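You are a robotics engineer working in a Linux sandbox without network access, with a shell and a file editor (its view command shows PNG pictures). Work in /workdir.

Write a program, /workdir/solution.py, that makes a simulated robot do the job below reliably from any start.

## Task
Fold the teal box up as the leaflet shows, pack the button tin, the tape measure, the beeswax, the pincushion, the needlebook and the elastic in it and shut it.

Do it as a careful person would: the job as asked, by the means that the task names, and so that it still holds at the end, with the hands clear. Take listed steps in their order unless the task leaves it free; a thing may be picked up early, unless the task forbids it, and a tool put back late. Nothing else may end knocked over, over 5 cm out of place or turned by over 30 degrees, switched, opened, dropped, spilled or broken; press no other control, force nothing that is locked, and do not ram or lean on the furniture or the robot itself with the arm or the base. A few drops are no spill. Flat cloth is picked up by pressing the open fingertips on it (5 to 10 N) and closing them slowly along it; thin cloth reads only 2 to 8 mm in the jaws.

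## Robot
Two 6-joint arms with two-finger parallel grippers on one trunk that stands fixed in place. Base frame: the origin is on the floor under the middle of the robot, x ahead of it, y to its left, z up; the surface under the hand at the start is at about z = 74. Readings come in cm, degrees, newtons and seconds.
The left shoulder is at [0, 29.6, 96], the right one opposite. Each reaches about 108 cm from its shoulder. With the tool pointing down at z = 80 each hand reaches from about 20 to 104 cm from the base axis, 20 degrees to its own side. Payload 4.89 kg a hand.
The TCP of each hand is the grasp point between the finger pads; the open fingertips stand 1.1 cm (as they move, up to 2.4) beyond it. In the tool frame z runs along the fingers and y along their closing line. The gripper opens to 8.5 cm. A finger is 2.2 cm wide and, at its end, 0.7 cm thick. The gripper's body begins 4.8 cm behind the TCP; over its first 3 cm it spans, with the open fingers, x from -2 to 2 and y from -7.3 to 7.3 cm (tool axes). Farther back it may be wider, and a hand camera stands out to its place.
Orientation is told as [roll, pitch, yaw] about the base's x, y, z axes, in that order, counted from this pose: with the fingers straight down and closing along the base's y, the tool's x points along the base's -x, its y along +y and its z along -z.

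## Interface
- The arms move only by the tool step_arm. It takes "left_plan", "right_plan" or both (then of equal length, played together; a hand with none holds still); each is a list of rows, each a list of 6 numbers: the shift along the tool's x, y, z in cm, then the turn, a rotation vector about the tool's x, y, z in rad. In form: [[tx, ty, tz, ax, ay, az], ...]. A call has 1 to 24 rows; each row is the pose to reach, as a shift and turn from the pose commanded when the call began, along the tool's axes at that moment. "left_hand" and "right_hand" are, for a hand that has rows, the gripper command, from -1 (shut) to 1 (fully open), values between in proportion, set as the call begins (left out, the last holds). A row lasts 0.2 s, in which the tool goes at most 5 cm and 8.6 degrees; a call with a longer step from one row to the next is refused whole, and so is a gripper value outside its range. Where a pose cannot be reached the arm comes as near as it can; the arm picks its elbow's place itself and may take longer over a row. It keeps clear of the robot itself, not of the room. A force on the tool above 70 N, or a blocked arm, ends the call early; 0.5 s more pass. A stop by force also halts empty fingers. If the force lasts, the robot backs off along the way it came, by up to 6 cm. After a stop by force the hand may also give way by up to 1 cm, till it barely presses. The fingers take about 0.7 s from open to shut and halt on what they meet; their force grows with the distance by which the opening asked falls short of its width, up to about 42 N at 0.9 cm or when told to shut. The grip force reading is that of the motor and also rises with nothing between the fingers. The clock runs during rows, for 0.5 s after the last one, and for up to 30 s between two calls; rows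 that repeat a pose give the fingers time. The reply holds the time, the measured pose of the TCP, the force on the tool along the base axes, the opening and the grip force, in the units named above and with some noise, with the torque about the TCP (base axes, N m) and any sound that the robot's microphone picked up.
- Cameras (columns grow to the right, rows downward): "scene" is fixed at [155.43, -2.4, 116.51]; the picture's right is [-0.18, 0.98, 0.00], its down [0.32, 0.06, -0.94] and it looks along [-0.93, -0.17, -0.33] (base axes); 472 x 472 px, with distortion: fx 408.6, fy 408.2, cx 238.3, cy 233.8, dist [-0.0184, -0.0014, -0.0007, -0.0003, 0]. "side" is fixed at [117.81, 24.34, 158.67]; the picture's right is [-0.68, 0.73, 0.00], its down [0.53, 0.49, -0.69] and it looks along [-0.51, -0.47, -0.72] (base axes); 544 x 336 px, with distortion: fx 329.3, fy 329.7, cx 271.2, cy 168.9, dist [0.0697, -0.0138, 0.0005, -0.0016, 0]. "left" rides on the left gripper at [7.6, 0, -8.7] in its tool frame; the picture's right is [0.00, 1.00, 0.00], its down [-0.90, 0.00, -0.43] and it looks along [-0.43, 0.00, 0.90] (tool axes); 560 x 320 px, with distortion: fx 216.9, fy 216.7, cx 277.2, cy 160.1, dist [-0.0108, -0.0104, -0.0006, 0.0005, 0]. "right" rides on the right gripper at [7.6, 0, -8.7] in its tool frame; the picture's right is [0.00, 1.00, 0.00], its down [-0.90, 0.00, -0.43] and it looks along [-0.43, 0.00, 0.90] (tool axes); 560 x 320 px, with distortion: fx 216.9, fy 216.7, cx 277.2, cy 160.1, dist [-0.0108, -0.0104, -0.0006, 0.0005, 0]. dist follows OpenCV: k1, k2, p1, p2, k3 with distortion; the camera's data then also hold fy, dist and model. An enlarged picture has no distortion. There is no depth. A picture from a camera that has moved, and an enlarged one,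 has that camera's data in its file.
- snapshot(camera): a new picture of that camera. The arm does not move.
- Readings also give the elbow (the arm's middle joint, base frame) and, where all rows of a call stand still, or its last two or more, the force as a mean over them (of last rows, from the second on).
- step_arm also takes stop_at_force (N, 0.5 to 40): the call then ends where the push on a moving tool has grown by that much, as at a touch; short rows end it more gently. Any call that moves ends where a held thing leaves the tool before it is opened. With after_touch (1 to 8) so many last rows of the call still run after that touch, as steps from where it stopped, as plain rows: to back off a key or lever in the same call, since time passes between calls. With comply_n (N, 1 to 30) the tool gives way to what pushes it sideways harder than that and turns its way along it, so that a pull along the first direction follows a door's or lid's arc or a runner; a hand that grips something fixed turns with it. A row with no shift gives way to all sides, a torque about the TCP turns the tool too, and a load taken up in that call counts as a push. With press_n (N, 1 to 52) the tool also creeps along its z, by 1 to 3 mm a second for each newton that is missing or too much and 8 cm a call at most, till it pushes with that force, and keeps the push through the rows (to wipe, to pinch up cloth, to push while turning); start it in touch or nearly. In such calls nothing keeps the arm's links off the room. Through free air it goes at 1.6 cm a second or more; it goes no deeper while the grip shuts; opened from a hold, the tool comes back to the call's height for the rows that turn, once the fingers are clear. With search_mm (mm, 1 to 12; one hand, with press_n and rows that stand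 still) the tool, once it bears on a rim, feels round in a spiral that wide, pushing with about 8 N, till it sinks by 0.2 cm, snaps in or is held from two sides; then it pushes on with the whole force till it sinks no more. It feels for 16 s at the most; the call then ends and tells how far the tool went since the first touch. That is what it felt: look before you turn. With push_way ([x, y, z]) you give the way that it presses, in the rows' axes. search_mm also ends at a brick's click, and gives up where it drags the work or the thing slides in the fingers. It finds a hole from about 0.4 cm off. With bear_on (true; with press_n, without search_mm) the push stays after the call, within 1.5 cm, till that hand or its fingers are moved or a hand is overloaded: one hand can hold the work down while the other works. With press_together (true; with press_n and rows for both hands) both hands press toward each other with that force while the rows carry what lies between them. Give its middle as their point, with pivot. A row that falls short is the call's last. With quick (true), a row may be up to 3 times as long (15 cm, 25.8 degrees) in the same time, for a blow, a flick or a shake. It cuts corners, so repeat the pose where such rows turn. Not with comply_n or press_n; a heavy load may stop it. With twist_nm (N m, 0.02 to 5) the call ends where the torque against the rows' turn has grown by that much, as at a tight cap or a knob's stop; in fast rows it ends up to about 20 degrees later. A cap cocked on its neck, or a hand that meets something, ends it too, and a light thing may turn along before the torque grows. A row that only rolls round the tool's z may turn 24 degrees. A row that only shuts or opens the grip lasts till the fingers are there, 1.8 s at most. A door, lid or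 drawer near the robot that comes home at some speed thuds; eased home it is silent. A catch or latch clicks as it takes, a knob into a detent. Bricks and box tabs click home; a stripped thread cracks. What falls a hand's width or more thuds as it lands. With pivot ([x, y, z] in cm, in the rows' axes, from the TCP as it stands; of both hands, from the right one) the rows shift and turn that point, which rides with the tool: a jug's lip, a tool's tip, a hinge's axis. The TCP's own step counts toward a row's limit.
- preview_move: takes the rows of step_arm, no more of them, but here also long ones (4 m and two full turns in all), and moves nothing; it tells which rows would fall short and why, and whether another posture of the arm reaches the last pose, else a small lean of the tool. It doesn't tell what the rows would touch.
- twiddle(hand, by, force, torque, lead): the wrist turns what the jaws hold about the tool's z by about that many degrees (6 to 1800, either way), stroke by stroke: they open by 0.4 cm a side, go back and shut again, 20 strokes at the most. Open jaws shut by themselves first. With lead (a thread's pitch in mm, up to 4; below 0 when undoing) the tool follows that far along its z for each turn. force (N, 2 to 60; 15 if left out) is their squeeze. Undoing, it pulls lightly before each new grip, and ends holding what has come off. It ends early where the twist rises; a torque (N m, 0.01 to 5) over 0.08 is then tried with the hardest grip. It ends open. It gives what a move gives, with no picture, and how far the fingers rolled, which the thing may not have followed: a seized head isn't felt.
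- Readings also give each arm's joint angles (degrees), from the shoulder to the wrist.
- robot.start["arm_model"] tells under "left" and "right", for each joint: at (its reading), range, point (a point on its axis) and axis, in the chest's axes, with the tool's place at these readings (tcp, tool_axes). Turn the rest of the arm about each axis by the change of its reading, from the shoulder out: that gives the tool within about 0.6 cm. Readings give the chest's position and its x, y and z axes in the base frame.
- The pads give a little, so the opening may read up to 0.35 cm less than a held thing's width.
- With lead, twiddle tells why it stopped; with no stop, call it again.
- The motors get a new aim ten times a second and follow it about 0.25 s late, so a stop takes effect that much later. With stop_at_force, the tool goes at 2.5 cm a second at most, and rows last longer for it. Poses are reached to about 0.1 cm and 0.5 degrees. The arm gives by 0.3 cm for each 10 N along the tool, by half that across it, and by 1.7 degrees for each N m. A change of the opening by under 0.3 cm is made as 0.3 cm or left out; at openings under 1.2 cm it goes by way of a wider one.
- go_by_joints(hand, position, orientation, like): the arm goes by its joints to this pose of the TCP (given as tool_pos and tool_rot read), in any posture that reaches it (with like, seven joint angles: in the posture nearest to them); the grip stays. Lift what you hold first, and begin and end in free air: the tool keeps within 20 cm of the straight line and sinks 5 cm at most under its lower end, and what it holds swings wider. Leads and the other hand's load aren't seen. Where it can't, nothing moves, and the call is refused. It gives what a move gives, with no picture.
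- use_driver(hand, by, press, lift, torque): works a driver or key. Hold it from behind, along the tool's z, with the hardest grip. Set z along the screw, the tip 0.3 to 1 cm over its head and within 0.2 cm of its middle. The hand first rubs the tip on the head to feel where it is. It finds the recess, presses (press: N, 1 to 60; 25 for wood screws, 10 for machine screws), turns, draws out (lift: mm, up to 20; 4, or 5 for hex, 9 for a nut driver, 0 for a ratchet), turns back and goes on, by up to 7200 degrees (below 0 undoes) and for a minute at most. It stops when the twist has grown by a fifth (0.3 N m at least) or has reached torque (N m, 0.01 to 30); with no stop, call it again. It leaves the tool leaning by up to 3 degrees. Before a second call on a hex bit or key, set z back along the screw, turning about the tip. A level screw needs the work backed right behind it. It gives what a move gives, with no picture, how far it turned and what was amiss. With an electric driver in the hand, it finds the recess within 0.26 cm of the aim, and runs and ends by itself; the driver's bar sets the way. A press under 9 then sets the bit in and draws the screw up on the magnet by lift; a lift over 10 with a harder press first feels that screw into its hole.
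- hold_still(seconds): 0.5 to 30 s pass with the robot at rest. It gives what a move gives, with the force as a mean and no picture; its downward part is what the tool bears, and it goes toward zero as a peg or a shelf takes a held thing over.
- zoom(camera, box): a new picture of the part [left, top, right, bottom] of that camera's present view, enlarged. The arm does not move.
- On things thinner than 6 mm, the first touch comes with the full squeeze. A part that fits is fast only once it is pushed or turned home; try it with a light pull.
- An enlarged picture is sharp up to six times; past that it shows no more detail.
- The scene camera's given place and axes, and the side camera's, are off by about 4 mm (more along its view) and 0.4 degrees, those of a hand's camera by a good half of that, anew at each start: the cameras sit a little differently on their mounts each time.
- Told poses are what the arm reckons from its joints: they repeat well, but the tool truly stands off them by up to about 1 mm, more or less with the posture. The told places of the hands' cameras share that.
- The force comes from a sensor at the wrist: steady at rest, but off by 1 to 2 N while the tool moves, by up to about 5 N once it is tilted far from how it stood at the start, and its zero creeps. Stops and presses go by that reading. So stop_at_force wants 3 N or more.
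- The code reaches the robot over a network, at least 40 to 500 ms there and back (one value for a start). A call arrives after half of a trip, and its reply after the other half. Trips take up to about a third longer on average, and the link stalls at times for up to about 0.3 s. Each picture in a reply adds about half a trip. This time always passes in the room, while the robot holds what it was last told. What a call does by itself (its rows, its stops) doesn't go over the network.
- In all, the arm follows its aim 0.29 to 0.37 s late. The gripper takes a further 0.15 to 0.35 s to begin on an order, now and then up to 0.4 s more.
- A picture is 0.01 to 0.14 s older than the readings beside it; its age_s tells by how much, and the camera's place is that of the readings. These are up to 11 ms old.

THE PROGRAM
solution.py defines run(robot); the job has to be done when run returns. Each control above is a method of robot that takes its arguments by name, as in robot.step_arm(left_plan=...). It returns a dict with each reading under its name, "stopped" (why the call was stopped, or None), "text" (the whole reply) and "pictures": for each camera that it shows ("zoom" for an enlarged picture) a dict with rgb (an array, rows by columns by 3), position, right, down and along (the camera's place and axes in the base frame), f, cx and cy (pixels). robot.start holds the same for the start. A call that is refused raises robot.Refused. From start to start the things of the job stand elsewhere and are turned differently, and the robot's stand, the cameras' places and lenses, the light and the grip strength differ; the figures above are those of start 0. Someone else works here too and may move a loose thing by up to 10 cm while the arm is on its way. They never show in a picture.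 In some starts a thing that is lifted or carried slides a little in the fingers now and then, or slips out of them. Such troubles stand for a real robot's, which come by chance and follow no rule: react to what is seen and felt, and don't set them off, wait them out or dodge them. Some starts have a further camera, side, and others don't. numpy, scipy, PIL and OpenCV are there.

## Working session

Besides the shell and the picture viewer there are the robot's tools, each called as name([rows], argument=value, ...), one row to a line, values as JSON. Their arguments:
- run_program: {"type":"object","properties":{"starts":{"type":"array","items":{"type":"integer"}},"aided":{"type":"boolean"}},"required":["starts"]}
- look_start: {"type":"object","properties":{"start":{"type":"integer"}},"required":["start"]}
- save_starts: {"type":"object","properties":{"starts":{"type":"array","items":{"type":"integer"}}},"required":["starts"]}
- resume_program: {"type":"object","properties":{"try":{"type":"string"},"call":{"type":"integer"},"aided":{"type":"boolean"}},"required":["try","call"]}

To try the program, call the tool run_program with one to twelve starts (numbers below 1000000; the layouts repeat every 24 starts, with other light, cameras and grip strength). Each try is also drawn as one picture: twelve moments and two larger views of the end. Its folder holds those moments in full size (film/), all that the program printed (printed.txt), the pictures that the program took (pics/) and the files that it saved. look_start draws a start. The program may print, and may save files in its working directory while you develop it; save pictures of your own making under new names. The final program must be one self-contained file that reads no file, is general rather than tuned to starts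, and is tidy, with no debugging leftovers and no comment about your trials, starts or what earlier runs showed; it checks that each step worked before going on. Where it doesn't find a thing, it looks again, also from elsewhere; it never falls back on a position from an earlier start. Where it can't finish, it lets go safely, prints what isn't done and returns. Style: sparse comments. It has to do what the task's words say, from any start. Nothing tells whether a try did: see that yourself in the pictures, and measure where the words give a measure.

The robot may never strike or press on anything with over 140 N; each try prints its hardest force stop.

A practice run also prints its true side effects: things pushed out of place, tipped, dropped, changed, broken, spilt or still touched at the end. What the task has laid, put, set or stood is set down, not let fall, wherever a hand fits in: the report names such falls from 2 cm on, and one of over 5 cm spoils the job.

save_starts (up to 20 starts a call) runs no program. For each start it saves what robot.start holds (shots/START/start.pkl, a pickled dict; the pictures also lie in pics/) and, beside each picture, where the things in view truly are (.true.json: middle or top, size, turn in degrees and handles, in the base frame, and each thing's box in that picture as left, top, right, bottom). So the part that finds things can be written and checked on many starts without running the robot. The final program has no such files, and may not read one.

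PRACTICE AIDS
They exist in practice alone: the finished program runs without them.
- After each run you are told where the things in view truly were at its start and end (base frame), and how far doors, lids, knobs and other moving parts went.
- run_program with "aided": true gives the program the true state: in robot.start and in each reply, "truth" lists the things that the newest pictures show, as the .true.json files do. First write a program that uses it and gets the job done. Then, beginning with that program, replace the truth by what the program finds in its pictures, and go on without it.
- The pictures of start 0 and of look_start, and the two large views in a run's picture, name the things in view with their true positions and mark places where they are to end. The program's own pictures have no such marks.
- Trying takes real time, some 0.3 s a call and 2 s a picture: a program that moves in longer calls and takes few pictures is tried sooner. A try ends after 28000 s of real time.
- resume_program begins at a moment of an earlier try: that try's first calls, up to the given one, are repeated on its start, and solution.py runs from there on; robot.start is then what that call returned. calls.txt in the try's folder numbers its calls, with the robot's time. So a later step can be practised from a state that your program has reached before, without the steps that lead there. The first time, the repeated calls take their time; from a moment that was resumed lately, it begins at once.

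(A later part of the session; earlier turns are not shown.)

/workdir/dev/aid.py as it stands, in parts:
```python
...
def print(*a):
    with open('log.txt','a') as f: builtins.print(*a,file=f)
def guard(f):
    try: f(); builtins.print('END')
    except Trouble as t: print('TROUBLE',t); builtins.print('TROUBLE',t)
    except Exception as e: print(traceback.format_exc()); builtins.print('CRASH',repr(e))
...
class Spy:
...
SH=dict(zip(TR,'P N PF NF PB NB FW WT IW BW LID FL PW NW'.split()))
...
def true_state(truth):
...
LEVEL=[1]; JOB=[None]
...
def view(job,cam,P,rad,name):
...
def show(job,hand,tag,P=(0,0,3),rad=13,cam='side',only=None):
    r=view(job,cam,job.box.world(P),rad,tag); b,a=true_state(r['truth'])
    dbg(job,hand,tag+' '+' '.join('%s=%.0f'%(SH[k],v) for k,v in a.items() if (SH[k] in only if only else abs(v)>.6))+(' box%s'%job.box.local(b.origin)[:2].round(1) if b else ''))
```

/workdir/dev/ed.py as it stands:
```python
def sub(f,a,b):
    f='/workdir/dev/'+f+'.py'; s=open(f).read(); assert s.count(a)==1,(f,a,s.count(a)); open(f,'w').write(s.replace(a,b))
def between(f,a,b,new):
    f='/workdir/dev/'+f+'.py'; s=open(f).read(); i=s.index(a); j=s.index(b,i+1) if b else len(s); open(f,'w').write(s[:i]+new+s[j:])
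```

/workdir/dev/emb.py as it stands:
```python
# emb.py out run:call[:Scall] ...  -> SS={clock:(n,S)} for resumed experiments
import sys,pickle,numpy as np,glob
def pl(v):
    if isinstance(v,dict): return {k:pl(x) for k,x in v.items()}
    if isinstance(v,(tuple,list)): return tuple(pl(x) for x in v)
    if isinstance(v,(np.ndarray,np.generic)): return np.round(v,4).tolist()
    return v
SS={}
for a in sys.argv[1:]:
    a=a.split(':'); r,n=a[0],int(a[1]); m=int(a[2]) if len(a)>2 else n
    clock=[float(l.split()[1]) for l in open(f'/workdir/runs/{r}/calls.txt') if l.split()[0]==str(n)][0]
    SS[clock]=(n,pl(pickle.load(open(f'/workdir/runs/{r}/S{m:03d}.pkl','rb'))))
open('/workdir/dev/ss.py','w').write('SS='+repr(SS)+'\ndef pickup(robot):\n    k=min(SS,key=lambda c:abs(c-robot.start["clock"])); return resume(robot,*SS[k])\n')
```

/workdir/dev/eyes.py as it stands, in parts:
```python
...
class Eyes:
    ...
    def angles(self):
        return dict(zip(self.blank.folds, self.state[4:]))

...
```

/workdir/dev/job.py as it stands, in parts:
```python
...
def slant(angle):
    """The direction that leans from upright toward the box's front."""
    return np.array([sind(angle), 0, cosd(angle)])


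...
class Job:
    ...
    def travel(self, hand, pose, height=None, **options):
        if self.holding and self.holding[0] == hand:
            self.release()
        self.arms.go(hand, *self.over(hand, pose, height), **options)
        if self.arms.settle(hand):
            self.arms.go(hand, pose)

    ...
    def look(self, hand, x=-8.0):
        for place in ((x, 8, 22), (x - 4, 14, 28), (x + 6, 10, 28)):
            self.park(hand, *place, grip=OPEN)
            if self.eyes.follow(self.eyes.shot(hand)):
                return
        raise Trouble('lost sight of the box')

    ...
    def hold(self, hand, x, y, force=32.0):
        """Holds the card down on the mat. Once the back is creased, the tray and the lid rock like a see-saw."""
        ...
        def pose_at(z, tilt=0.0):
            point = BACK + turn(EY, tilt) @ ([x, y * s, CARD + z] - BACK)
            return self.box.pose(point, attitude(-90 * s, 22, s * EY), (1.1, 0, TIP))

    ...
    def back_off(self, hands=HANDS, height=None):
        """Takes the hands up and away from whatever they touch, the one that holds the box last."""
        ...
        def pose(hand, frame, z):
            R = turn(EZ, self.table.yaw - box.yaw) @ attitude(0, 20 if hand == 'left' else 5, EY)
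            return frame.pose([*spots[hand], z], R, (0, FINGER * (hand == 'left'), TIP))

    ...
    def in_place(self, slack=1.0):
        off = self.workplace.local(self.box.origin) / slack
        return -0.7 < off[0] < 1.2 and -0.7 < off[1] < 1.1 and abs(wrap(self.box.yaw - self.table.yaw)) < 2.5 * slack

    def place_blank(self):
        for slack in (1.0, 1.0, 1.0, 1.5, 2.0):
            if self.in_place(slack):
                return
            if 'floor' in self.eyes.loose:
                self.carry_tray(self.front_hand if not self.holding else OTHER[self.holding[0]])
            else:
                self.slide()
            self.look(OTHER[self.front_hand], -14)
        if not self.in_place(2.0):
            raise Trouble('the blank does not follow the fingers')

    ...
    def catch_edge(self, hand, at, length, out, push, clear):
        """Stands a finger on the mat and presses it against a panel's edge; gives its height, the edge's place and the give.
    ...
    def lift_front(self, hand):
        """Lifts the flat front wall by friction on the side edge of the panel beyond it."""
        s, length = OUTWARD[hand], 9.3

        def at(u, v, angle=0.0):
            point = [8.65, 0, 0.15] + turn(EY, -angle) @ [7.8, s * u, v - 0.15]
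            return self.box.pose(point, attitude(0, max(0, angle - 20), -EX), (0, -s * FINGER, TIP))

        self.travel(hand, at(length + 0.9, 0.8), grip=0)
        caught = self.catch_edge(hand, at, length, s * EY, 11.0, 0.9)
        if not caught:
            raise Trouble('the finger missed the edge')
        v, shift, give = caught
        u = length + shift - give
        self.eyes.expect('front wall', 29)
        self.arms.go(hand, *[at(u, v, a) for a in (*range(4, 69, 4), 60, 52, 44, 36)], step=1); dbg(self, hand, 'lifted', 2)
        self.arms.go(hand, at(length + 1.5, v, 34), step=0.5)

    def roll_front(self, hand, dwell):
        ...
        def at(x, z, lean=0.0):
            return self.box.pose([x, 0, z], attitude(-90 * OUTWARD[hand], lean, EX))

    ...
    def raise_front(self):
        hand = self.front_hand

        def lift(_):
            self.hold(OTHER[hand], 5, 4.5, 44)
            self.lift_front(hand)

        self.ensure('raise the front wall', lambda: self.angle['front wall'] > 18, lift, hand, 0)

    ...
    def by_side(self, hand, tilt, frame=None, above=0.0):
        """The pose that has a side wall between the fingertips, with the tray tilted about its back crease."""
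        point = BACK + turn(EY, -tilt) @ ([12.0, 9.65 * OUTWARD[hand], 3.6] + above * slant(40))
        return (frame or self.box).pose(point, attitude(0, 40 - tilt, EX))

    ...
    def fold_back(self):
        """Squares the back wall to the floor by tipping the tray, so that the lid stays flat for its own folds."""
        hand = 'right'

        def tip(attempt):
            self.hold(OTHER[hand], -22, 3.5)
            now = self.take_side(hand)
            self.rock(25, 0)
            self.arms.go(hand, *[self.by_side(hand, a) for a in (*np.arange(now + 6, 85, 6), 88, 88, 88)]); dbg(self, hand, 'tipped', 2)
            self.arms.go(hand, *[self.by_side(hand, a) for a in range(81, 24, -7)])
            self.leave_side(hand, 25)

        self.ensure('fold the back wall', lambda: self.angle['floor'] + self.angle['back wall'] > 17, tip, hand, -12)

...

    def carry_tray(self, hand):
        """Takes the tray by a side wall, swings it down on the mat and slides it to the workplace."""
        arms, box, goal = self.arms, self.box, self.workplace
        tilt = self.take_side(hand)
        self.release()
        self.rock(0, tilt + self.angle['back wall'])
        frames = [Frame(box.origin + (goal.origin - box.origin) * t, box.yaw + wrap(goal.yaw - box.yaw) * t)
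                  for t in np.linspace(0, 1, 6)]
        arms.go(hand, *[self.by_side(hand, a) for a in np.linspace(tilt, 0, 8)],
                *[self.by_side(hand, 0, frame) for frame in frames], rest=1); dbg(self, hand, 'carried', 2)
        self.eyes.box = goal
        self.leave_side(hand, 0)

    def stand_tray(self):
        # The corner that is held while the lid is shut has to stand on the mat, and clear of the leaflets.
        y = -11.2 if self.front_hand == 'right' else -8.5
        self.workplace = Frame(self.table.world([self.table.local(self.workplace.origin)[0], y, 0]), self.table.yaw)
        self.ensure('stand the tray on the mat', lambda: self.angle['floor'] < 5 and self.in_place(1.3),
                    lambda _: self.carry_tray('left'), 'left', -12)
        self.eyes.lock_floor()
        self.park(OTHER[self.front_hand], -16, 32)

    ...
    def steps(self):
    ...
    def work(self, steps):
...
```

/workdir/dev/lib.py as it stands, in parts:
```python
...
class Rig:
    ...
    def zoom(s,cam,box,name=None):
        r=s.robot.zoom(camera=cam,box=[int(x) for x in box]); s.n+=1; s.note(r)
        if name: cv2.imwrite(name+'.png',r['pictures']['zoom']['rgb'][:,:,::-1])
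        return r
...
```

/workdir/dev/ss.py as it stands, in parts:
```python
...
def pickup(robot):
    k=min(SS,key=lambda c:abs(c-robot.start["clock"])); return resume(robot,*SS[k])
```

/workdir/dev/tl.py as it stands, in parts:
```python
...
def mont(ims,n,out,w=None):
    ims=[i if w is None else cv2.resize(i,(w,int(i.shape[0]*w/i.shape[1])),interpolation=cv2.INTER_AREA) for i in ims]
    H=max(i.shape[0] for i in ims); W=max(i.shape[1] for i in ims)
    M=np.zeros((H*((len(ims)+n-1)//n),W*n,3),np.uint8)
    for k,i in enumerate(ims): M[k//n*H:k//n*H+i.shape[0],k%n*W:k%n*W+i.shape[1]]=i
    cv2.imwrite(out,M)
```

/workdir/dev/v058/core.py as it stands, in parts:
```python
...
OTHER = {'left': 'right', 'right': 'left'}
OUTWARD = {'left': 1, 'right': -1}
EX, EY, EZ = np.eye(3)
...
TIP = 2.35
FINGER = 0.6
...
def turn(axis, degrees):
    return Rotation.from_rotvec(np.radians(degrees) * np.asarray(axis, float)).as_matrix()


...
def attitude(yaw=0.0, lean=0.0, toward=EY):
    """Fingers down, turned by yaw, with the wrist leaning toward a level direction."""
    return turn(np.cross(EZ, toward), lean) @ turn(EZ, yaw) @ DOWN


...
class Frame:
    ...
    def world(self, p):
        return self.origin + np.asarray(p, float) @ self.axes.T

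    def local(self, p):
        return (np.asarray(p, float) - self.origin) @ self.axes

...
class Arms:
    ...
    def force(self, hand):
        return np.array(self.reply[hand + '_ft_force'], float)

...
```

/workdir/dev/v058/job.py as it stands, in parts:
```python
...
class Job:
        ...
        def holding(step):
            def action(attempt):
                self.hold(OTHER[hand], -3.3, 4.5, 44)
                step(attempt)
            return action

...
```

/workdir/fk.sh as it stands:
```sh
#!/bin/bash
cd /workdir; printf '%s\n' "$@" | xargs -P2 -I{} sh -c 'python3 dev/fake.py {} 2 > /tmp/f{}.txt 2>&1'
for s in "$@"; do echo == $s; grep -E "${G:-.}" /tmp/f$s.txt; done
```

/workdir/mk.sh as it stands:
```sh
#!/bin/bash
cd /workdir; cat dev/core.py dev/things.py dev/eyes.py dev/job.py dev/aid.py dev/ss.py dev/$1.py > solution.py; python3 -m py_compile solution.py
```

```bash
cd /workdir && cat > /tmp/e2.py <<'E'
import sys; sys.path.insert(0,'dev')
from ed import *
sub('job',"return self.box.pose([x, 0, z], attitude(-90 * OUTWARD[hand], lean, EX))","return self.box.pose([x, 2.2 * OUTWARD[hand], z], attitude(-90 * OUTWARD[hand], lean, EX))")
sub('job',"([12.0, 9.65 * OUTWARD[hand], 3.6] + above * slant(40))","([11.0, 9.65 * OUTWARD[hand], 3.5] + above * slant(25))")
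sub('job',"attitude(0, 40 - tilt, EX)","attitude(0, 25 - tilt, EX)")
sub('job',"""        hand = 'right'

        def tip""","""        hand = self.front_hand

        def tip""")
sub('job','''    def carry_tray(self, hand):
        """Takes the tray by a side wall, swings it down on the mat and slides it to the workplace."""
        arms, box, goal = self.arms, self.box, self.workplace
''','''    def carry_tray(self, _=0, hand='left'):
        """Takes the tray by a side wall, swings it down on the mat and slides it to the workplace."""
        if self.holding and self.holding[0] == hand:
            self.back_off()
            self.look(hand)
        arms, box, goal = self.arms, self.box, self.workplace
''')
sub('job','''self.in_place(1.3),
                    lambda _: self.carry_tray('left'), 'left', -12)''','''self.in_place(1.3), self.carry_tray, 'left', -12)''')
sub('job',"self.carry_tray(self.front_hand if not self.holding else OTHER[self.holding[0]])","self.carry_tray()")
E
python3 /tmp/e2.py; G='front|side|back|tray|hold|Trying|Not done|NOREACH|TROUBLE|time|tip|carry' ./fk.sh 6 17 8 1
cat > dev/x8.py <<'E'
_dbg=dbg
def dbg(job,hand,tag,level=0):
    t=tag.split()[0]
    if t in VIEW:
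        cam='side' if 'side' in job.arms.robot.cams else 'scene'
        P=(9,0,5) if t in('edge','lifted','upright','over','down') else (-8,0,6)
        show(job,hand,tag,P,12 if P[0]>0 else 18,cam,('FW','WT','IW','BW','LID','P','N'))
    else: _dbg(job,hand,tag,level)
VIEW=[]
def run(robot):
    job=Job(Spy(robot)); st=job.steps()
    def on(): LEVEL[0]=2; VIEW.extend('lifted upright over down side tipped carried'.split())
    guard(lambda:job.work(st[:6]+[('on',on)]+st[6:11]))
E
./mk.sh x8; for s in 6 14 65 17; do ls shots/$s/pics | grep side.png; done
```

```text
== 6
time 610 calls 236
fold_panel<wall<fold_side                     leaflet 3.3 arms 3.8 elbow 89..114.6 beam 10.1 unreachable 0
roll_front<roll<fold_front                    leaflet 15.6 arms 2.4 elbow 66..105.1 beam 10.1 unreachable 0
tuck_front<roll<fold_front                    leaflet 16.7 arms 2.0 elbow 42..92.5 beam 10.1 unreachable 0
lift_off<tuck_front<roll                      leaflet 18.0 arms 3.0 elbow 87..88.8 beam 10.1 unreachable 0
tip<fold_back                                 leaflet 8.8 arms 4.4 elbow 96..151.0 beam 3.7 unreachable 0
travel<hold<crease_lid                        leaflet 6.3 arms 3.2 elbow 99..142.4 beam 10.1 unreachable 0
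hold<crease_lid                               leaflet 6.4 arms 3.2 elbow 99..142.5 beam 10.1 unreachable 0
lift_off<hold<crease_lid                      leaflet 34.2 arms 3.3 elbow 99..120.3 beam 10.1 unreachable 0
travel<tip_lid<shut_lid                       leaflet 16.9 arms 20.8 elbow 93..152.5 beam 10.1 unreachable 0
tip_lid<shut_lid<shut                         leaflet 15.1 arms 6.3 elbow 99..153.3 beam 9.3 unreachable 0
== 17
time 626 calls 239
fold_panel<wall<fold_side                     leaflet 3.1 arms 3.8 elbow 55..144.7 beam 10.1 unreachable 0
roll_front<roll<fold_front                    leaflet 28.9 arms 2.4 elbow 99..126.0 beam 10.1 unreachable 0
tuck_front<roll<fold_front                    leaflet 26.2 arms 2.1 elbow 91..117.1 beam 10.1 unreachable 0
lift_off<tuck_front<roll                      leaflet 26.8 arms 2.5 elbow 99..115.5 beam 10.1 unreachable 0
travel<hold<crease_lid                        leaflet 6.9 arms 2.8 elbow 96..151.7 beam 10.1 unreachable 0
hold<crease_lid                               leaflet 6.9 arms 2.8 elbow 99..151.7 beam 10.1 unreachable 0
lift_off<hold<crease_lid                      leaflet 7.9 arms 3.3 elbow 99..151.6 beam 10.1 unreachable 0
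travel<hold_corner<tip_lid                    leaflet 3.5 arms 5.6 elbow 35..81.5 beam 10.1 unreachable 0
hold_corner<tip_lid<shut_lid                  leaflet 3.2 arms 5.6 elbow 40..40.1 beam 10.1 unreachable 0
lift_off<release<back_up                      leaflet 3.8 arms 4.0 elbow 38..39.5 beam 10.1 unreachable 0
== 8
time 611 calls 236
fold_panel<wall<fold_side                     leaflet 3.6 arms 3.8 elbow 85..110.7 beam 10.1 unreachable 0
roll_front<roll<fold_front                    leaflet 15.6 arms 2.4 elbow 62..101.6 beam 10.1 unreachable 0
tuck_front<roll<fold_front                    leaflet 14.8 arms 2.1 elbow 33..88.6 beam 10.1 unreachable 0
lift_off<tuck_front<roll                      leaflet 17.9 arms 2.5 elbow 83..85.1 beam 10.1 unreachable 0
travel<hold<crease_lid                        leaflet 6.4 arms 3.2 elbow 99..139.4 beam 10.1 unreachable 0
hold<crease_lid                               leaflet 6.4 arms 3.2 elbow 99..139.5 beam 10.1 unreachable 0
lift_off<hold<crease_lid                      leaflet 34.3 arms 3.6 elbow 99..117.9 beam 10.1 unreachable 0
travel<tip_lid<shut_lid                       leaflet 18.3 arms 21.1 elbow 82..151.4 beam 10.1 unreachable 0
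tip_lid<shut_lid<shut                         leaflet 16.1 arms 6.3 elbow 99..151.8 beam 10.1 unreachable 0
== 1
time 611 calls 236
fold_panel<wall<fold_side                     leaflet 2.8 arms 3.8 elbow 91..108.3 beam 10.1 unreachable 0
roll_front<roll<fold_front                    leaflet 15.2 arms 2.4 elbow 57..97.1 beam 10.1 unreachable 0
tuck_front<roll<fold_front                    leaflet 10.7 arms 2.0 elbow 22..83.8 beam 10.1 unreachable 0
lift_off<tuck_front<roll                      leaflet 17.7 arms 3.0 elbow 78..79.9 beam 10.1 unreachable 0
travel<hold<crease_lid                        leaflet 5.5 arms 3.2 elbow 99..135.6 beam 10.1 unreachable 0
hold<crease_lid                               leaflet 5.6 arms 3.2 elbow 99..135.6 beam 10.1 unreachable 0
lift_off<hold<crease_lid                      leaflet 34.2 arms 3.3 elbow 99..124.3 beam 10.1 unreachable 0
000_side.png
000_side.png
000_side.png
000_side.png
```

run_program(starts=[14,6,17], aided=true)

```text
start 14: the program ran to its end; ended at 793 s after 2613 calls; force stops 1, the hardest at 104 N; side effects: none; picture: runs/059_start14/film.png
truly, at the start (base frame, cm): teal box middle [64.0, -13.4, 74.3], turned 78.0 degrees; button tin middle [102.0, -31.0, 75.9], turned -180.0 degrees; teal box inside top [63.9, -13.4, 74.4], turned 78.0 degrees; tape measure middle [93.0, -22.0, 75.8], turned -180.0 degrees; beeswax middle [102.0, -13.0, 75.8], turned -180.0 degrees; pincushion middle [93.0, -31.0, 75.9], turned -180.0 degrees; needlebook middle [102.0, -22.0, 75.8], turned -176.0 degrees; elastic middle [93.0, -13.0, 75.8], turned 177.0 degrees; helicopter leaflet middle [48.0, -48.9, 87.3], turned 0.0 degrees; lower rotor middle [62.5, -62.3, 74.7], turned 0.0 degrees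; teal box right back ear middle [55.5, 0.9, 74.3], turned to 0.0 degrees (shut 90.0, open 0.0); helicopter frame middle [56.5, -68.5, 75.8], turned 0.0 degrees; teal box left side middle [61.5, -25.5, 74.3], turned to 0.0 degrees (shut 90.0, open 0.0); teal box right lid wing middle [44.4, 2.2, 74.3], turned to 0.0 degrees (shut 90.0, open 0.0); teal box right side middle [66.6, -1.4, 74.3], turned to 0.0 degrees (shut 90.0, open 0.0); teal box left back ear middle [50.5, -23.1, 74.3], turned to 0.0 degrees (shut 90.0, open 0.0)
truly, at the end (base frame, cm): teal box middle [59.8, -7.0, 74.3], turned 89.0 degrees; button tin middle [102.0, -31.0, 75.9], turned -180.0 degrees; teal box inside top [59.6, -7.0, 74.4], turned 89.0 degrees; tape measure middle [93.0, -22.0, 75.8], turned -180.0 degrees; beeswax middle [102.0, -13.0, 75.8], turned -180.0 degrees; pincushion middle [93.0, -31.0, 75.9], turned -180.0 degrees; needlebook middle [102.0, -22.0, 75.8], turned -176.0 degrees; elastic middle [93.0, -13.0, 75.8], turned 177.0 degrees; teal box inner wall middle [74.1, -7.2, 80.7], turned to 1.1 degrees (shut 90.0, open 0.0); teal box wall top middle [72.2, -7.2, 78.5], turned to 1.0 degrees (shut 90.0, open 0.0); teal box right back ear middle [51.5, 0.2, 77.4], turned to 88.6 degrees (shut 90.0, open 0.0); teal box right side middle [59.9, 3.0, 76.9], turned to 80.7 degrees (shut 90.0, open 0.0); teal box left front ear middle [68.1, -14.0, 77.1], turned to 89.5 degrees (shut 90.0, open 0.0); teal box front wall middle [70.2, -7.2, 76.3], turned to 47.9 degrees (shut 90.0, open 0.0); teal box right front ear middle [68.3, 0.0, 77.4], turned to 87.8 degrees (shut 90.0, open 0.0); teal box back wall middle [48.5, -6.9, 74.3], turned to 0.1 degrees (shut 90.0, open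 0.0)
truly, parts that move: teal box right back ear turns from 90 (shut) to 0 (open) degrees: 0 at the start, -49.2 to 168.9 on the way, 88.6 at the end; teal box left side turns from 90 (shut) to 0 (open) degrees: 0 at the start, 0 to 156 on the way, 86.3 at the end; teal box right lid wing turns from 90 (shut) to 0 (open) degrees: 0 at the start, 0 to 0.1 on the way, 0 at the end; teal box right side turns from 90 (shut) to 0 (open) degrees: 0 at the start, -1.5 to 152.3 on the way, 80.7 at the end; teal box left back ear turns from 90 (shut) to 0 (open) degrees: 0 at the start, -62.1 to 167.7 on the way, 92.5 at the end; teal box back wall turns from 90 (shut) to 0 (open) degrees: -0 at the start, -0 to 0.2 on the way, 0.1 at the end; teal box lid turns from 90 (shut) to 0 (open) degrees: -0 at the start, -0 to -0 on the way, 0 at the end; teal box lid flap turns from 90 (shut) to 0 (open) degrees: 0 at the start, 0 to 0 on the way, 0 at the end
END

start 6: the program ran to its end; ended at 983 s after 2622 calls; force stops 0; side effects: none; picture: runs/059_start6/film.png
truly, at the start (base frame, cm): teal box middle [62.8, -22.0, 74.3], turned 105.0 degrees; button tin middle [102.0, -36.0, 75.9], turned -180.0 degrees; teal box inside top [62.7, -22.0, 74.4], turned 105.0 degrees; tape measure middle [93.0, -27.0, 75.8], turned -180.0 degrees; beeswax middle [102.0, -18.0, 75.8], turned -180.0 degrees; pincushion middle [93.0, -36.0, 75.9], turned -180.0 degrees; needlebook middle [102.0, -27.0, 75.8], turned -176.0 degrees; elastic middle [93.0, -18.0, 75.8], turned 177.0 degrees; helicopter leaflet middle [48.0, -53.9, 87.3], turned 0.0 degrees; teal box left lid wing middle [44.1, -38.7, 74.3], turned to 0.0 degrees (shut 90.0, open 0.0);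 teal box left back ear middle [55.2, -36.8, 74.3], turned to 0.0 degrees (shut 90.0, open 0.0); teal box lid middle [41.5, -27.8, 74.3], turned to 0.0 degrees (shut 90.0, open 0.0); teal box back wall middle [51.9, -24.9, 74.3], turned to -0.0 degrees (shut 90.0, open 0.0); teal box lid flap middle [31.5, -30.5, 74.3], turned to 0.0 degrees (shut 90.0, open 0.0); teal box left side middle [66.1, -33.9, 74.3], turned to 0.0 degrees (shut 90.0, open 0.0); teal box right lid wing middle [38.2, -17.0, 74.3], turned to 0.0 degrees (shut 90.0, open 0.0)
truly, at the end (base frame, cm): teal box middle [59.3, -11.3, 74.3], turned 92.0 degrees; button tin middle [102.0, -36.0, 75.9], turned -180.0 degrees; teal box inside top [59.1, -11.3, 74.4], turned 92.0 degrees; tape measure middle [93.0, -27.0, 75.8], turned -180.0 degrees; beeswax middle [102.0, -18.0, 75.8], turned -180.0 degrees; pincushion middle [93.0, -36.0, 75.9], turned -180.0 degrees; needlebook middle [102.0, -27.0, 75.8], turned -176.0 degrees; elastic middle [93.0, -18.0, 75.8], turned 177.0 degrees; teal box inner wall middle [73.4, -10.9, 80.9], turned to 1.1 degrees (shut 90.0, open 0.0); teal box wall top middle [71.6, -11.0, 78.6], turned to 0.9 degrees (shut 90.0, open 0.0); teal box right back ear middle [50.7, -4.4, 77.3], turned to 88.2 degrees (shut 90.0, open 0.0); teal box right side middle [59.0, -1.3, 76.9], turned to 82.2 degrees (shut 90.0, open 0.0); teal box left front ear middle [67.8, -17.9, 77.0], turned to 89.3 degrees (shut 90.0, open 0.0); teal box front wall middle [69.7, -11.0, 76.3], turned to 49.3 degrees (shut 90.0, open 0.0); teal box right front ear middle [67.5, -4.0, 77.3], turned to 88.4 degrees (shut 90.0, open 0.0); teal box back wall middle [47.9, -11.6, 74.3], turned to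 0.0 degrees (shut 90.0, open 0.0)
truly, parts that move: teal box left lid wing turns from 90 (shut) to 0 (open) degrees: 0 at the start, 0 to 0.1 on the way, 0 at the end; teal box left back ear turns from 90 (shut) to 0 (open) degrees: 0 at the start, -68.4 to 166.9 on the way, 88.8 at the end; teal box lid turns from 90 (shut) to 0 (open) degrees: 0 at the start, 0 to 0.1 on the way, 0 at the end; teal box back wall turns from 90 (shut) to 0 (open) degrees: -0 at the start, -0.1 to -0 on the way, 0 at the end; teal box lid flap turns from 90 (shut) to 0 (open) degrees: 0 at the start, 0 to 0 on the way, 0 at the end; teal box left side turns from 90 (shut) to 0 (open) degrees: 0 at the start, 0 to 157.9 on the way, 87.8 at the end; teal box right lid wing turns from 90 (shut) to 0 (open) degrees: 0 at the start, 0 to 0 on the way, 0 at the end; teal box right side turns from 90 (shut) to 0 (open) degrees: 0 at the start, -1.2 to 152 on the way, 82.2 at the end
END

start 17: the program ran to its end; ended at 1222 s after 2618 calls; force stops 0; side effects: none; picture: runs/059_start17/film.png
truly, at the start (base frame, cm): teal box middle [60.7, 26.5, 74.3], turned 103.0 degrees; button tin middle [101.1, 43.2, 75.9], turned -135.0 degrees; teal box inside top [60.5, 26.5, 74.4], turned 103.0 degrees; tape measure middle [88.4, 43.2, 75.8], turned -135.0 degrees; beeswax middle [88.4, 55.9, 75.8], turned -135.0 degrees; pincushion middle [94.7, 36.8, 75.9], turned -135.0 degrees; needlebook middle [94.8, 49.5, 75.8], turned -131.0 degrees; elastic middle [82.0, 49.5, 75.8], turned -138.0 degrees; teal box left lid wing middle [41.4, 10.4, 74.3], turned to 0.0 degrees (shut 90.0, open 0.0); teal box left back ear middle [52.6, 12.0, 74.3], turned to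 0.0 degrees (shut 90.0, open 0.0); teal box right side middle [57.9, 38.5, 74.3], turned to 0.0 degrees (shut 90.0, open 0.0); teal box right back ear middle [46.9, 35.9, 74.3], turned to 0.0 degrees (shut 90.0, open 0.0); teal box lid middle [39.2, 21.5, 74.3], turned to -0.0 degrees (shut 90.0, open 0.0); teal box back wall middle [49.7, 23.9, 74.3], turned to -0.0 degrees (shut 90.0, open 0.0); teal box right front ear middle [68.8, 41.1, 74.3], turned to -0.0 degrees (shut 90.0, open 0.0); teal box left side middle [63.5, 14.6, 74.3], turned to -0.0 degrees (shut 90.0, open 0.0)
truly, at the end (base frame, cm): teal box middle [54.5, 25.5, 74.3], turned 133.0 degrees; button tin middle [101.1, 43.2, 75.9], turned -135.0 degrees; teal box inside top [54.4, 25.4, 74.4], turned 133.0 degrees; tape measure middle [88.4, 43.2, 75.8], turned -135.0 degrees; beeswax middle [88.4, 55.9, 75.8], turned -135.0 degrees; pincushion middle [94.7, 36.8, 75.9], turned -135.0 degrees; needlebook middle [94.8, 49.5, 75.8], turned -131.0 degrees; elastic middle [82.0, 49.5, 75.8], turned -138.0 degrees; teal box inner wall middle [64.8, 35.1, 80.9], turned to 1.0 degrees (shut 90.0, open 0.0); teal box wall top middle [63.4, 33.9, 78.6], turned to 0.8 degrees (shut 90.0, open 0.0); teal box left back ear middle [53.3, 14.6, 77.3], turned to 90.6 degrees (shut 90.0, open 0.0); teal box left side middle [61.3, 18.2, 76.9], turned to 81.1 degrees (shut 90.0, open 0.0); teal box front wall middle [62.1, 32.6, 76.3], turned to 50.3 degrees (shut 90.0, open 0.0); teal box right front ear middle [55.9, 36.2, 77.0], turned to 89.1 degrees (shut 90.0, open 0.0); teal box left front ear middle [65.5, 26.0, 77.3], turned to 89.5 degrees (shut 90.0, open 0.0); teal box back wall middle [46.2,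 17.8, 74.3], turned to -0.0 degrees (shut 90.0, open 0.0)
truly, parts that move: teal box left lid wing turns from 90 (shut) to 0 (open) degrees: 0 at the start, 0 to 0.1 on the way, 0.1 at the end; teal box left back ear turns from 90 (shut) to 0 (open) degrees: 0 at the start, -47.1 to 168.7 on the way, 90.6 at the end; teal box right side turns from 90 (shut) to 0 (open) degrees: 0 at the start, 0 to 153.6 on the way, 87.8 at the end; teal box right back ear turns from 90 (shut) to 0 (open) degrees: 0 at the start, -54.3 to 166.9 on the way, 89.9 at the end; teal box lid turns from 90 (shut) to 0 (open) degrees: -0 at the start, -0 to -0 on the way, 0 at the end; teal box back wall turns from 90 (shut) to 0 (open) degrees: -0 at the start, -0 to -0 on the way, -0 at the end; teal box right front ear turns from 90 (shut) to 0 (open) degrees: -0 at the start, -54.3 to 167.2 on the way, 89.1 at the end; teal box left side turns from 90 (shut) to 0 (open) degrees: -0 at the start, -0 to 151.7 on the way, 81.1 at the end
END
```

```bash
cd /workdir && for s in 14 6 17; do echo == $s; awk '/ edge |FW=/{f=1} f' runs/059_start$s/log.txt | cut -c1-170 | head -16; done; grep -n ' ! ' runs/059_start14/log.txt | head -8 | cut -c1-200; ls runs/059_start14/v*.png | head -8
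```

```text
== 14
112 r edge v 0.03 shift 0.09 [ 16.4 -10.    0.1] F [ -0. -12.   1.] w 0.0 H45
Trying to raise the front wall: maximum recursion depth exceeded
607 t354  0.00 [39.2 -9.3] -1.2 PF=75 
611 l hold [5.1 3.5 0.7] F [-3. -0. 41.] w 0.0 H0
616 r edge v 0.02 shift -0.53 [16.4 -9.4  0. ] F [ -0. -10.   1.] w 0.0 H43
Trying to raise the front wall: maximum recursion depth exceeded
1112 t469  0.00 [39.1 -9.2] -0.4 FW=20 P=82 
1116 l hold [-3.2  3.5  0.7] F [-7. -0. 43.] w 0.0 H-0
Trying to roll the inner wall in: maximum recursion depth exceeded
1612 t579  0.00 [39.1 -9.2] -0.9 FW=44 WT=9 PF=87 ERR [ 0.04 -0.31] -0.9
1616 l hold [-3.3  3.5  0.7] F [-5. -1. 42.] w 0.0 H-0
Trying to roll the inner wall in: maximum recursion depth exceeded
 ! 2107 stopped in row 2 (left hand): the force on the tool passed its limit at 104 N (the readings are from after the stop); the commanded pose is now the 
Backing off: stopped in row 2 (left hand): the force on the tool passed its limit at 104 N (the readings are from after the stop); the commanded pose is now the measured 
2112 t691  0.00 [39.1 -9. ] -0.7 FW=48 WT=0 
2116 l hold [-3.3  3.5  0.7] F [-3.  0. 42.] w 0.0 H0
== 6
124 r edge v 0.07 shift -0.24 [16.5 -9.7  0.1] F [ -2. -11.   2.] w 0.0 H43
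Trying to raise the front wall: maximum recursion depth exceeded
619 t417  0.00 [38.6 -8.5] 0.4  
623 l hold [4.9 3.5 0.7] F [-7. -0. 42.] w 0.0 H0
627 r edge v 0.04 shift -0.28 [16.4 -9.7  0.1] F [ -2. -12.   2.] w 0.0 H44
Trying to raise the front wall: maximum recursion depth exceeded
1122 t565  0.00 [38.5 -8.4] 1.3 FW=28 
1126 l hold [-3.3  3.5  0.7] F [-1.  1. 43.] w 0.0 H-0
Trying to roll the inner wall in: maximum recursion depth exceeded
1621 t707  0.00 [38.5 -8.4] 1.3 FW=48 P=82 
1625 l hold [-3.3  3.4  0.7] F [-3. -0. 42.] w 0.0 H-0
Trying to roll the inner wall in: maximum recursion depth exceeded
2121 t850  0.00 [38.4 -8.3] 1.3 FW=39 WT=13 
2125 l hold [-3.3  3.5  0.7] F [-3.  1. 44.] w 0.0 H1
Trying to roll the inner wall in: maximum recursion depth exceeded
Not done: roll the inner wall in; fold the back wall; fold the lid's wings and flap; stand the tray on the mat
== 17
121 l edge v 0.01 shift -0.23 [16.5  9.7  0.1] F [-1. 10.  1.] w 0.0 H42
Trying to raise the front wall: maximum recursion depth exceeded
616 t469  0.00 [ 36.1 -12.1] -2.2 PF=87 
620 r hold [ 5.  -3.5  0.7] F [-7. -1. 40.] w 0.0 H0
624 l edge v 0.02 shift -0.19 [16.5  9.7  0.1] F [-1. 11.  3.] w 0.0 H44
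Trying to raise the front wall: maximum recursion depth exceeded
1119 t663  0.00 [ 36.1 -12.1] -2.5 FW=20 N=82 
1123 r hold [-3.2 -3.6  0.7] F [-4.  0. 42.] w 0.0 H0
Trying to roll the inner wall in: maximum recursion depth exceeded
1618 t852  0.00 [ 36.  -12.2] -2.3 FW=39 WT=14 
1622 r hold [-3.3 -3.5  0.7] F [-3. -2. 40.] w 0.0 H0
Trying to roll the inner wall in: maximum recursion depth exceeded
2117 t1041  0.00 [ 35.8 -12.1] -2.3  
2121 r hold [-3.3 -3.5  0.7] F [-4.  2. 41.] w 0.0 H1
Trying to roll the inner wall in: maximum recursion depth exceeded
Not done: roll the inner wall in; fold the back wall; fold the lid's wings and flap; stand the tray on the mat
5: ! 72 stopped in row 6 (right hand): the held thing left the tool']
21: ! 2107 stopped in row 2 (left hand): the force on the tool passed its limit at 104 N (the readings are from after the stop); the commanded pose is now the 
runs/059_start14/v1000.png
runs/059_start14/v1001.png
runs/059_start14/v1002.png
runs/059_start14/v1003.png
runs/059_start14/v1004.png
runs/059_start14/v1005.png
runs/059_start14/v1006.png
runs/059_start14/v1007.png
```

```bash
cd /workdir && python3 - <<'E'
import sys; sys.path.insert(0,'dev')
from tl import *
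import os
out=[]
for s,ns in ((14,(112,616,1116,1616)),(6,(124,627,1126,1625))):
    F=sorted(int(f.split('/v')[-1][:-4]) for f in glob.glob(f'runs/059_start{s}/v*.png'))
    for n in ns:
        k=[f for f in F if f>n][2]; out.append(cv2.imread(f'runs/059_start{s}/v{k:03d}.png'))
mont(out,4,'dev/a.png',470)
E
sed -n '2103,2109p' runs/059_start14/calls.txt | cut -c1-250; grep -v zoom runs/059_start14/calls.txt | awk '$1>1610 && $1<2113' | cut -c1-200
for s in 14 6 17; do rm runs/059_start$s/v*.png; done
```

```text
2103 678.2 s zoom
2104 678.4 s zoom
2105 678.5 s zoom
2106 678.7 s zoom
2107 678.9 s zoom
2108 679.1 s zoom
2109 679.2 s zoom
1611 570.1 s step_arm
1612 572.4 s step_arm
1613 575.9 s step_arm
1614 579.2 s step_arm
1615 579.3 s snapshot
1616 584.9 s step_arm
1617 586.2 s step_arm
1618 587.7 s step_arm
1619 588.6 s step_arm
1620 592.3 s step_arm
1621 595.0 s step_arm
2111 680.9 s step_arm
2112 681.8 s step_arm
```

View /workdir/dev/a.png

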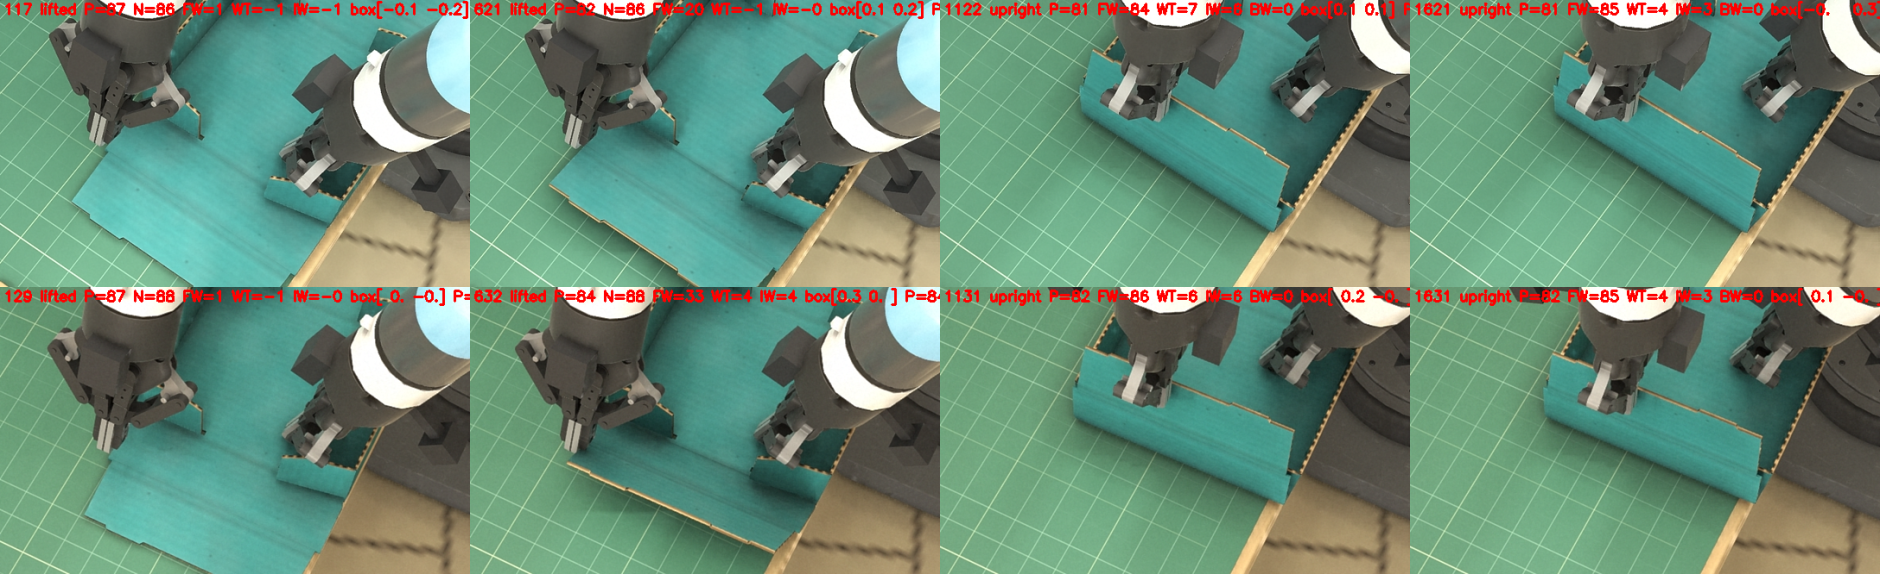

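```bash
cd /workdir
for s in 14 6 17; do grep ' t[0-9]' runs/059_start$s/log.txt | awk '$1<130' | tail -2; done; ls runs/059_start14/S*.pkl | head -8; sed -n '100,113p' runs/059_start14/calls.txt | tr '\n' ';'
```

```text
76 t171  0.00 [39.6 -9.3] -1.2 PF=0(-22) NF=87 NB=94 
102 t236  0.00 [39.5 -9. ] -0.7 PF=83(88) PB=90 N=86 
88 t196  0.00 [38.8 -8.6] 0.2 P=86 PF=0(-22) NF=85(89) NB=90 
114 t266  0.00 [38.9 -8.4] 0.3 PF=91 PB=88 
86 t206  0.00 [ 36.3 -12.4] -2.8 PF=0(-26) NF=88(91) NB=92 ERR [ 0.  -0.3] -0.9
112 t276  0.00 [ 36.4 -12. ] -2.1 PF=91 PB=90 N=86 
runs/059_start14/S025.pkl
runs/059_start14/S039.pkl
runs/059_start14/S055.pkl
runs/059_start14/S076.pkl
runs/059_start14/S102.pkl
runs/059_start14/S1112.pkl
runs/059_start14/S1612.pkl
runs/059_start14/S2112.pkl
100 234.6 s step_arm;101 236.2 s step_arm;102 236.2 s snapshot;103 239.1 s step_arm;104 242.8 s step_arm;105 246.6 s step_arm;106 247.5 s step_arm;107 248.8 s step_arm;108 250.3 s step_arm;109 251.2 s step_arm;110 253.4 s step_arm;111 254.9 s step_arm;112 256.8 s step_arm;113 262.2 s step_arm;
```

```bash
cd /workdir && python3 dev/emb.py 059_start14:102 059_start6:114 059_start17:112 && cat > dev/x9.py <<'E'
def fw(job):
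    r=job.arms.robot.zoom(camera='side',box=[100,60,440,280]); return true_state(r['truth'])[1].get('front wall',-99)
def trial(job,hand,r,push,yaw,lean,angles):
    self=job; arms=job.arms; s=OUTWARD[hand]; length=9.35-0.0485*(r+8.65-14.65)
    def at(u,v,angle=0.0):
        point=[8.65,0,0.15]+turn(EY,-angle)@[r,s*u,v-0.15]
        return self.box.pose(point,attitude(-s*yaw,lean,-s*EY),(0,-s*FINGER,TIP))
    self.travel(hand,at(length+1.0,0.8),grip=0)
    z=arms.force(hand); c=self.catch_edge(hand,at,length,s*EY,push,1.0)
    if not c: print('no edge'); return
    v,shift,give=c; u=length+shift-give; o='r%.1f push%d yaw%d lean%d v%.2f give%.2f:'%(r,push,yaw,lean,v,give)
    for a in angles:
        arms.go(hand,at(u,v,a),step=0.5); f=(arms.force(hand)-z)@job.box.axes; t=job.box.local(arms.tip(hand))
        o+=' | %d: FW%.0f Fy%.1f Fz%.1f y%.2f'%(a,fw(job),f[1],f[2],t[1])
    print(o)
    arms.go(hand,at(length+1.5,v,angles[-1]),step=0.5)
def run(robot):
    job=pickup(robot); LEVEL[0]=0; hand=job.front_hand
    def go():
        job.hold(OTHER[hand],5,4.5,44)
        A=(0,2,4,7,10,14)
        trial(job,hand,7.8,11,0,0,A)
        trial(job,hand,7.8,11,10,0,A)
        trial(job,hand,9.7,8,10,0,A)
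        trial(job,hand,9.7,11,10,0,A)
        trial(job,hand,7.8,15,-10,0,A)
        job.look(hand,0)
    guard(go)
E
./mk.sh x9
```

```text
(no output)
```

resume_program(try="059_start14", call=102, aided=true)

```text
start 14: the program ran to its end; ended at 324 s after 91 calls; force stops 0; side effects: kit box is still touched; picture: runs/060_start14/film.png
truly, at the start (base frame, cm): teal box middle [64.0, -13.4, 74.3], turned 78.0 degrees; button tin middle [102.0, -31.0, 75.9], turned -180.0 degrees; teal box inside top [63.9, -13.4, 74.4], turned 78.0 degrees; tape measure middle [93.0, -22.0, 75.8], turned -180.0 degrees; beeswax middle [102.0, -13.0, 75.8], turned -180.0 degrees; pincushion middle [93.0, -31.0, 75.9], turned -180.0 degrees; needlebook middle [102.0, -22.0, 75.8], turned -176.0 degrees; elastic middle [93.0, -13.0, 75.8], turned 177.0 degrees; helicopter leaflet middle [48.0, -48.9, 87.3], turned 0.0 degrees; lower rotor middle [62.5, -62.3, 74.7], turned 0.0 degrees; teal box right back ear middle [55.5, 0.9, 74.3], turned to 0.0 degrees (shut 90.0, open 0.0); helicopter frame middle [56.5, -68.5, 75.8], turned 0.0 degrees; teal box left side middle [61.5, -25.5, 74.3], turned to 0.0 degrees (shut 90.0, open 0.0); teal box right lid wing middle [44.4, 2.2, 74.3], turned to 0.0 degrees (shut 90.0, open 0.0); teal box right side middle [66.6, -1.4, 74.3], turned to 0.0 degrees (shut 90.0, open 0.0); teal box left back ear middle [50.5, -23.1, 74.3], turned to 0.0 degrees (shut 90.0, open 0.0)
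truly, at the end (base frame, cm): teal box middle [60.5, -7.6, 74.3], turned 91.0 degrees; button tin middle [102.0, -31.0, 75.9], turned -180.0 degrees; teal box inside top [60.3, -7.6, 74.4], turned 91.0 degrees; tape measure middle [93.0, -22.0, 75.8], turned -180.0 degrees; beeswax middle [102.0, -13.0, 75.8], turned -180.0 degrees; pincushion middle [93.0, -31.0, 75.9], turned -180.0 degrees; needlebook middle [102.0, -22.0, 75.8], turned -176.0 degrees; elastic middle [93.0, -13.0, 75.8], turned 177.0 degrees; teal box right front ear middle [69.4, -0.5, 77.1], turned to 77.1 degrees (shut 90.0, open 0.0); teal box right side middle [60.4, 2.2, 76.9], turned to 86.7 degrees (shut 90.0, open 0.0); teal box front wall middle [71.8, -7.4, 74.3], turned to 0.4 degrees (shut 90.0, open 0.0); teal box wall top middle [74.8, -7.4, 74.3], turned to 0.8 degrees (shut 90.0, open 0.0); teal box left front ear middle [68.9, -14.3, 77.1], turned to 89.6 degrees (shut 90.0, open 0.0); teal box inner wall middle [77.7, -7.3, 74.4], turned to 0.0 degrees (shut 90.0, open 0.0); teal box right back ear middle [52.0, -0.8, 77.1], turned to 88.7 degrees (shut 90.0, open 0.0); teal box left side middle [60.6, -17.4, 76.9], turned to 86.3 degrees (shut 90.0, open 0.0)
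truly, parts that move: teal box right back ear turns from 90 (shut) to 0 (open) degrees: 0 at the start, -49.2 to 168.9 on the way, 88.7 at the end; teal box left side turns from 90 (shut) to 0 (open) degrees: 0 at the start, 0 to 156 on the way, 86.3 at the end; teal box right lid wing turns from 90 (shut) to 0 (open) degrees: 0 at the start, 0 to 0.1 on the way, 0.1 at the end; teal box right side turns from 90 (shut) to 0 (open) degrees: 0 at the start, -1.5 to 152.3 on the way, 86.7 at the end; teal box left back ear turns from 90 (shut) to 0 (open) degrees: 0 at the start, -62.1 to 167.7 on the way, 92.6 at the end; teal box back wall turns from 90 (shut) to 0 (open) degrees: -0 at the start, -0 to -0 on the way, -0 at the end; teal box lid turns from 90 (shut) to 0 (open) degrees: -0 at the start, -0 to -0 on the way, 0 at the end; teal box lid flap turns from 90 (shut) to 0 (open) degrees: 0 at the start, 0 to 0 on the way, 0 at the end
END
```

```bash
cd /workdir && cat runs/060*/log.txt | cut -c1-330
```

```text
r7.8 push11 yaw0 lean0 v0.00 give0.48: | 0: FW0 Fy-12.1 Fz0.8 y-9.96 | 2: FW2 Fy-12.7 Fz-1.1 y-9.90 | 4: FW4 Fy-11.7 Fz-1.8 y-9.90 | 7: FW1 Fy0.5 Fz-0.4 y-9.54 | 10: FW1 Fy-0.3 Fz-0.3 y-9.45 | 14: FW1 Fy-0.1 Fz-0.3 y-9.50
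r7.8 push11 yaw10 lean0 v0.02 give0.43: | 0: FW1 Fy-10.9 Fz0.4 y-9.90 | 2: FW2 Fy-9.6 Fz-1.2 y-9.91 | 4: FW4 Fy-9.9 Fz-1.4 y-9.90 | 7: FW6 Fy-10.3 Fz-2.1 y-9.86 | 10: FW8 Fy-10.1 Fz-2.5 y-9.84 | 14: FW11 Fy-9.9 Fz-2.3 y-9.85
r9.7 push8 yaw10 lean0 v-0.01 give0.41: | 0: FW0 Fy-10.8 Fz0.6 y-9.76 | 2: FW2 Fy-10.8 Fz-1.2 y-9.76 | 4: FW4 Fy-10.5 Fz-1.5 y-9.75 | 7: FW6 Fy-8.9 Fz-1.9 y-9.74 | 10: FW8 Fy-9.4 Fz-1.8 y-9.73 | 14: FW10 Fy-7.6 Fz-1.8 y-9.68
r9.7 push11 yaw10 lean0 v0.00 give0.42: | 0: FW-0 Fy-10.1 Fz0.2 y-9.54 | 2: FW2 Fy-9.0 Fz-1.3 y-9.53 | 4: FW3 Fy-9.0 Fz-1.4 y-9.53 | 7: FW6 Fy-8.7 Fz-1.4 y-9.51 | 10: FW8 Fy-8.4 Fz-2.2 y-9.52 | 14: FW10 Fy-8.5 Fz-2.0 y-9.52
r7.8 push15 yaw-10 lean0 v0.00 give0.53: | 0: FW-0 Fy-13.6 Fz1.1 y-9.72 | 2: FW1 Fy-13.5 Fz-0.8 y-9.70 | 4: FW4 Fy-12.7 Fz-1.9 y-9.69 | 7: FW7 Fy-12.7 Fz-3.0 y-9.70 | 10: FW11 Fy-12.4 Fz-3.5 y-9.67 | 14: FW0 Fy0.1 Fz-0.6 y-9.22
193 t324  0.00 [39.8 -9.3] 0.9 P=86 PF=79 PB=89 N=87 NF=88 NB=92 
```

```bash
cd /workdir
cat > /tmp/e3.py <<'E'
import sys; sys.path.insert(0,'dev')
from ed import *
sub('job','''        s, length = OUTWARD[hand], 9.3

        def at(u, v, angle=0.0):
            point = [8.65, 0, 0.15] + turn(EY, -angle) @ [7.8, s * u, v - 0.15]
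            return self.box.pose(point, attitude(0, max(0, angle - 20), -EX), (0, -s * FINGER, TIP))
''','''        s, length = OUTWARD[hand], 9.2

        def at(u, v, angle=0.0):
            point = [8.65, 0, 0.15] + turn(EY, -angle) @ [9.3, s * u, v - 0.15]
            return self.box.pose(point, attitude(-12 * s), (-1.1, -s * FINGER, TIP))
''')
sub('job',"return self.box.pose(point, attitude(-90 * s, 22, s * EY), (1.1, 0, TIP))","return self.box.pose(point, attitude(-90 * s, 22, s * EY) @ turn(EX, 4), (1.1, 0, TIP))")
E
python3 /tmp/e3.py
cat > dev/x8.py <<'E'
_dbg=dbg
def dbg(job,hand,tag,level=0):
    t=tag.split()[0]
    if t in VIEW:
        cam='side' if 'side' in job.arms.robot.cams or SIDE else 'scene'
        P=(9,0,5) if t in('edge','lifted','upright','over','down') else (-8,0,6)
        r=view(job,cam,job.box.world(P),12 if P[0]>0 else 18,t); b,a=true_state(r['truth'])
        _dbg(job,hand,tag+' '+' '.join('%s=%.0f'%(SH[k],v) for k,v in a.items() if SH[k] in (('FW','WT','IW','P','N') if P[0]>0 else ('BW','LID'))))
    else: _dbg(job,hand,tag,level)
VIEW='lifted upright over down side tipped carried'.split(); SIDE=1
def run(robot):
    job=pickup(robot); st=job.steps(); LEVEL[0]=2
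    guard(lambda:job.work(st[6:11]))
E
./mk.sh x8
```

```text
(no output)
```

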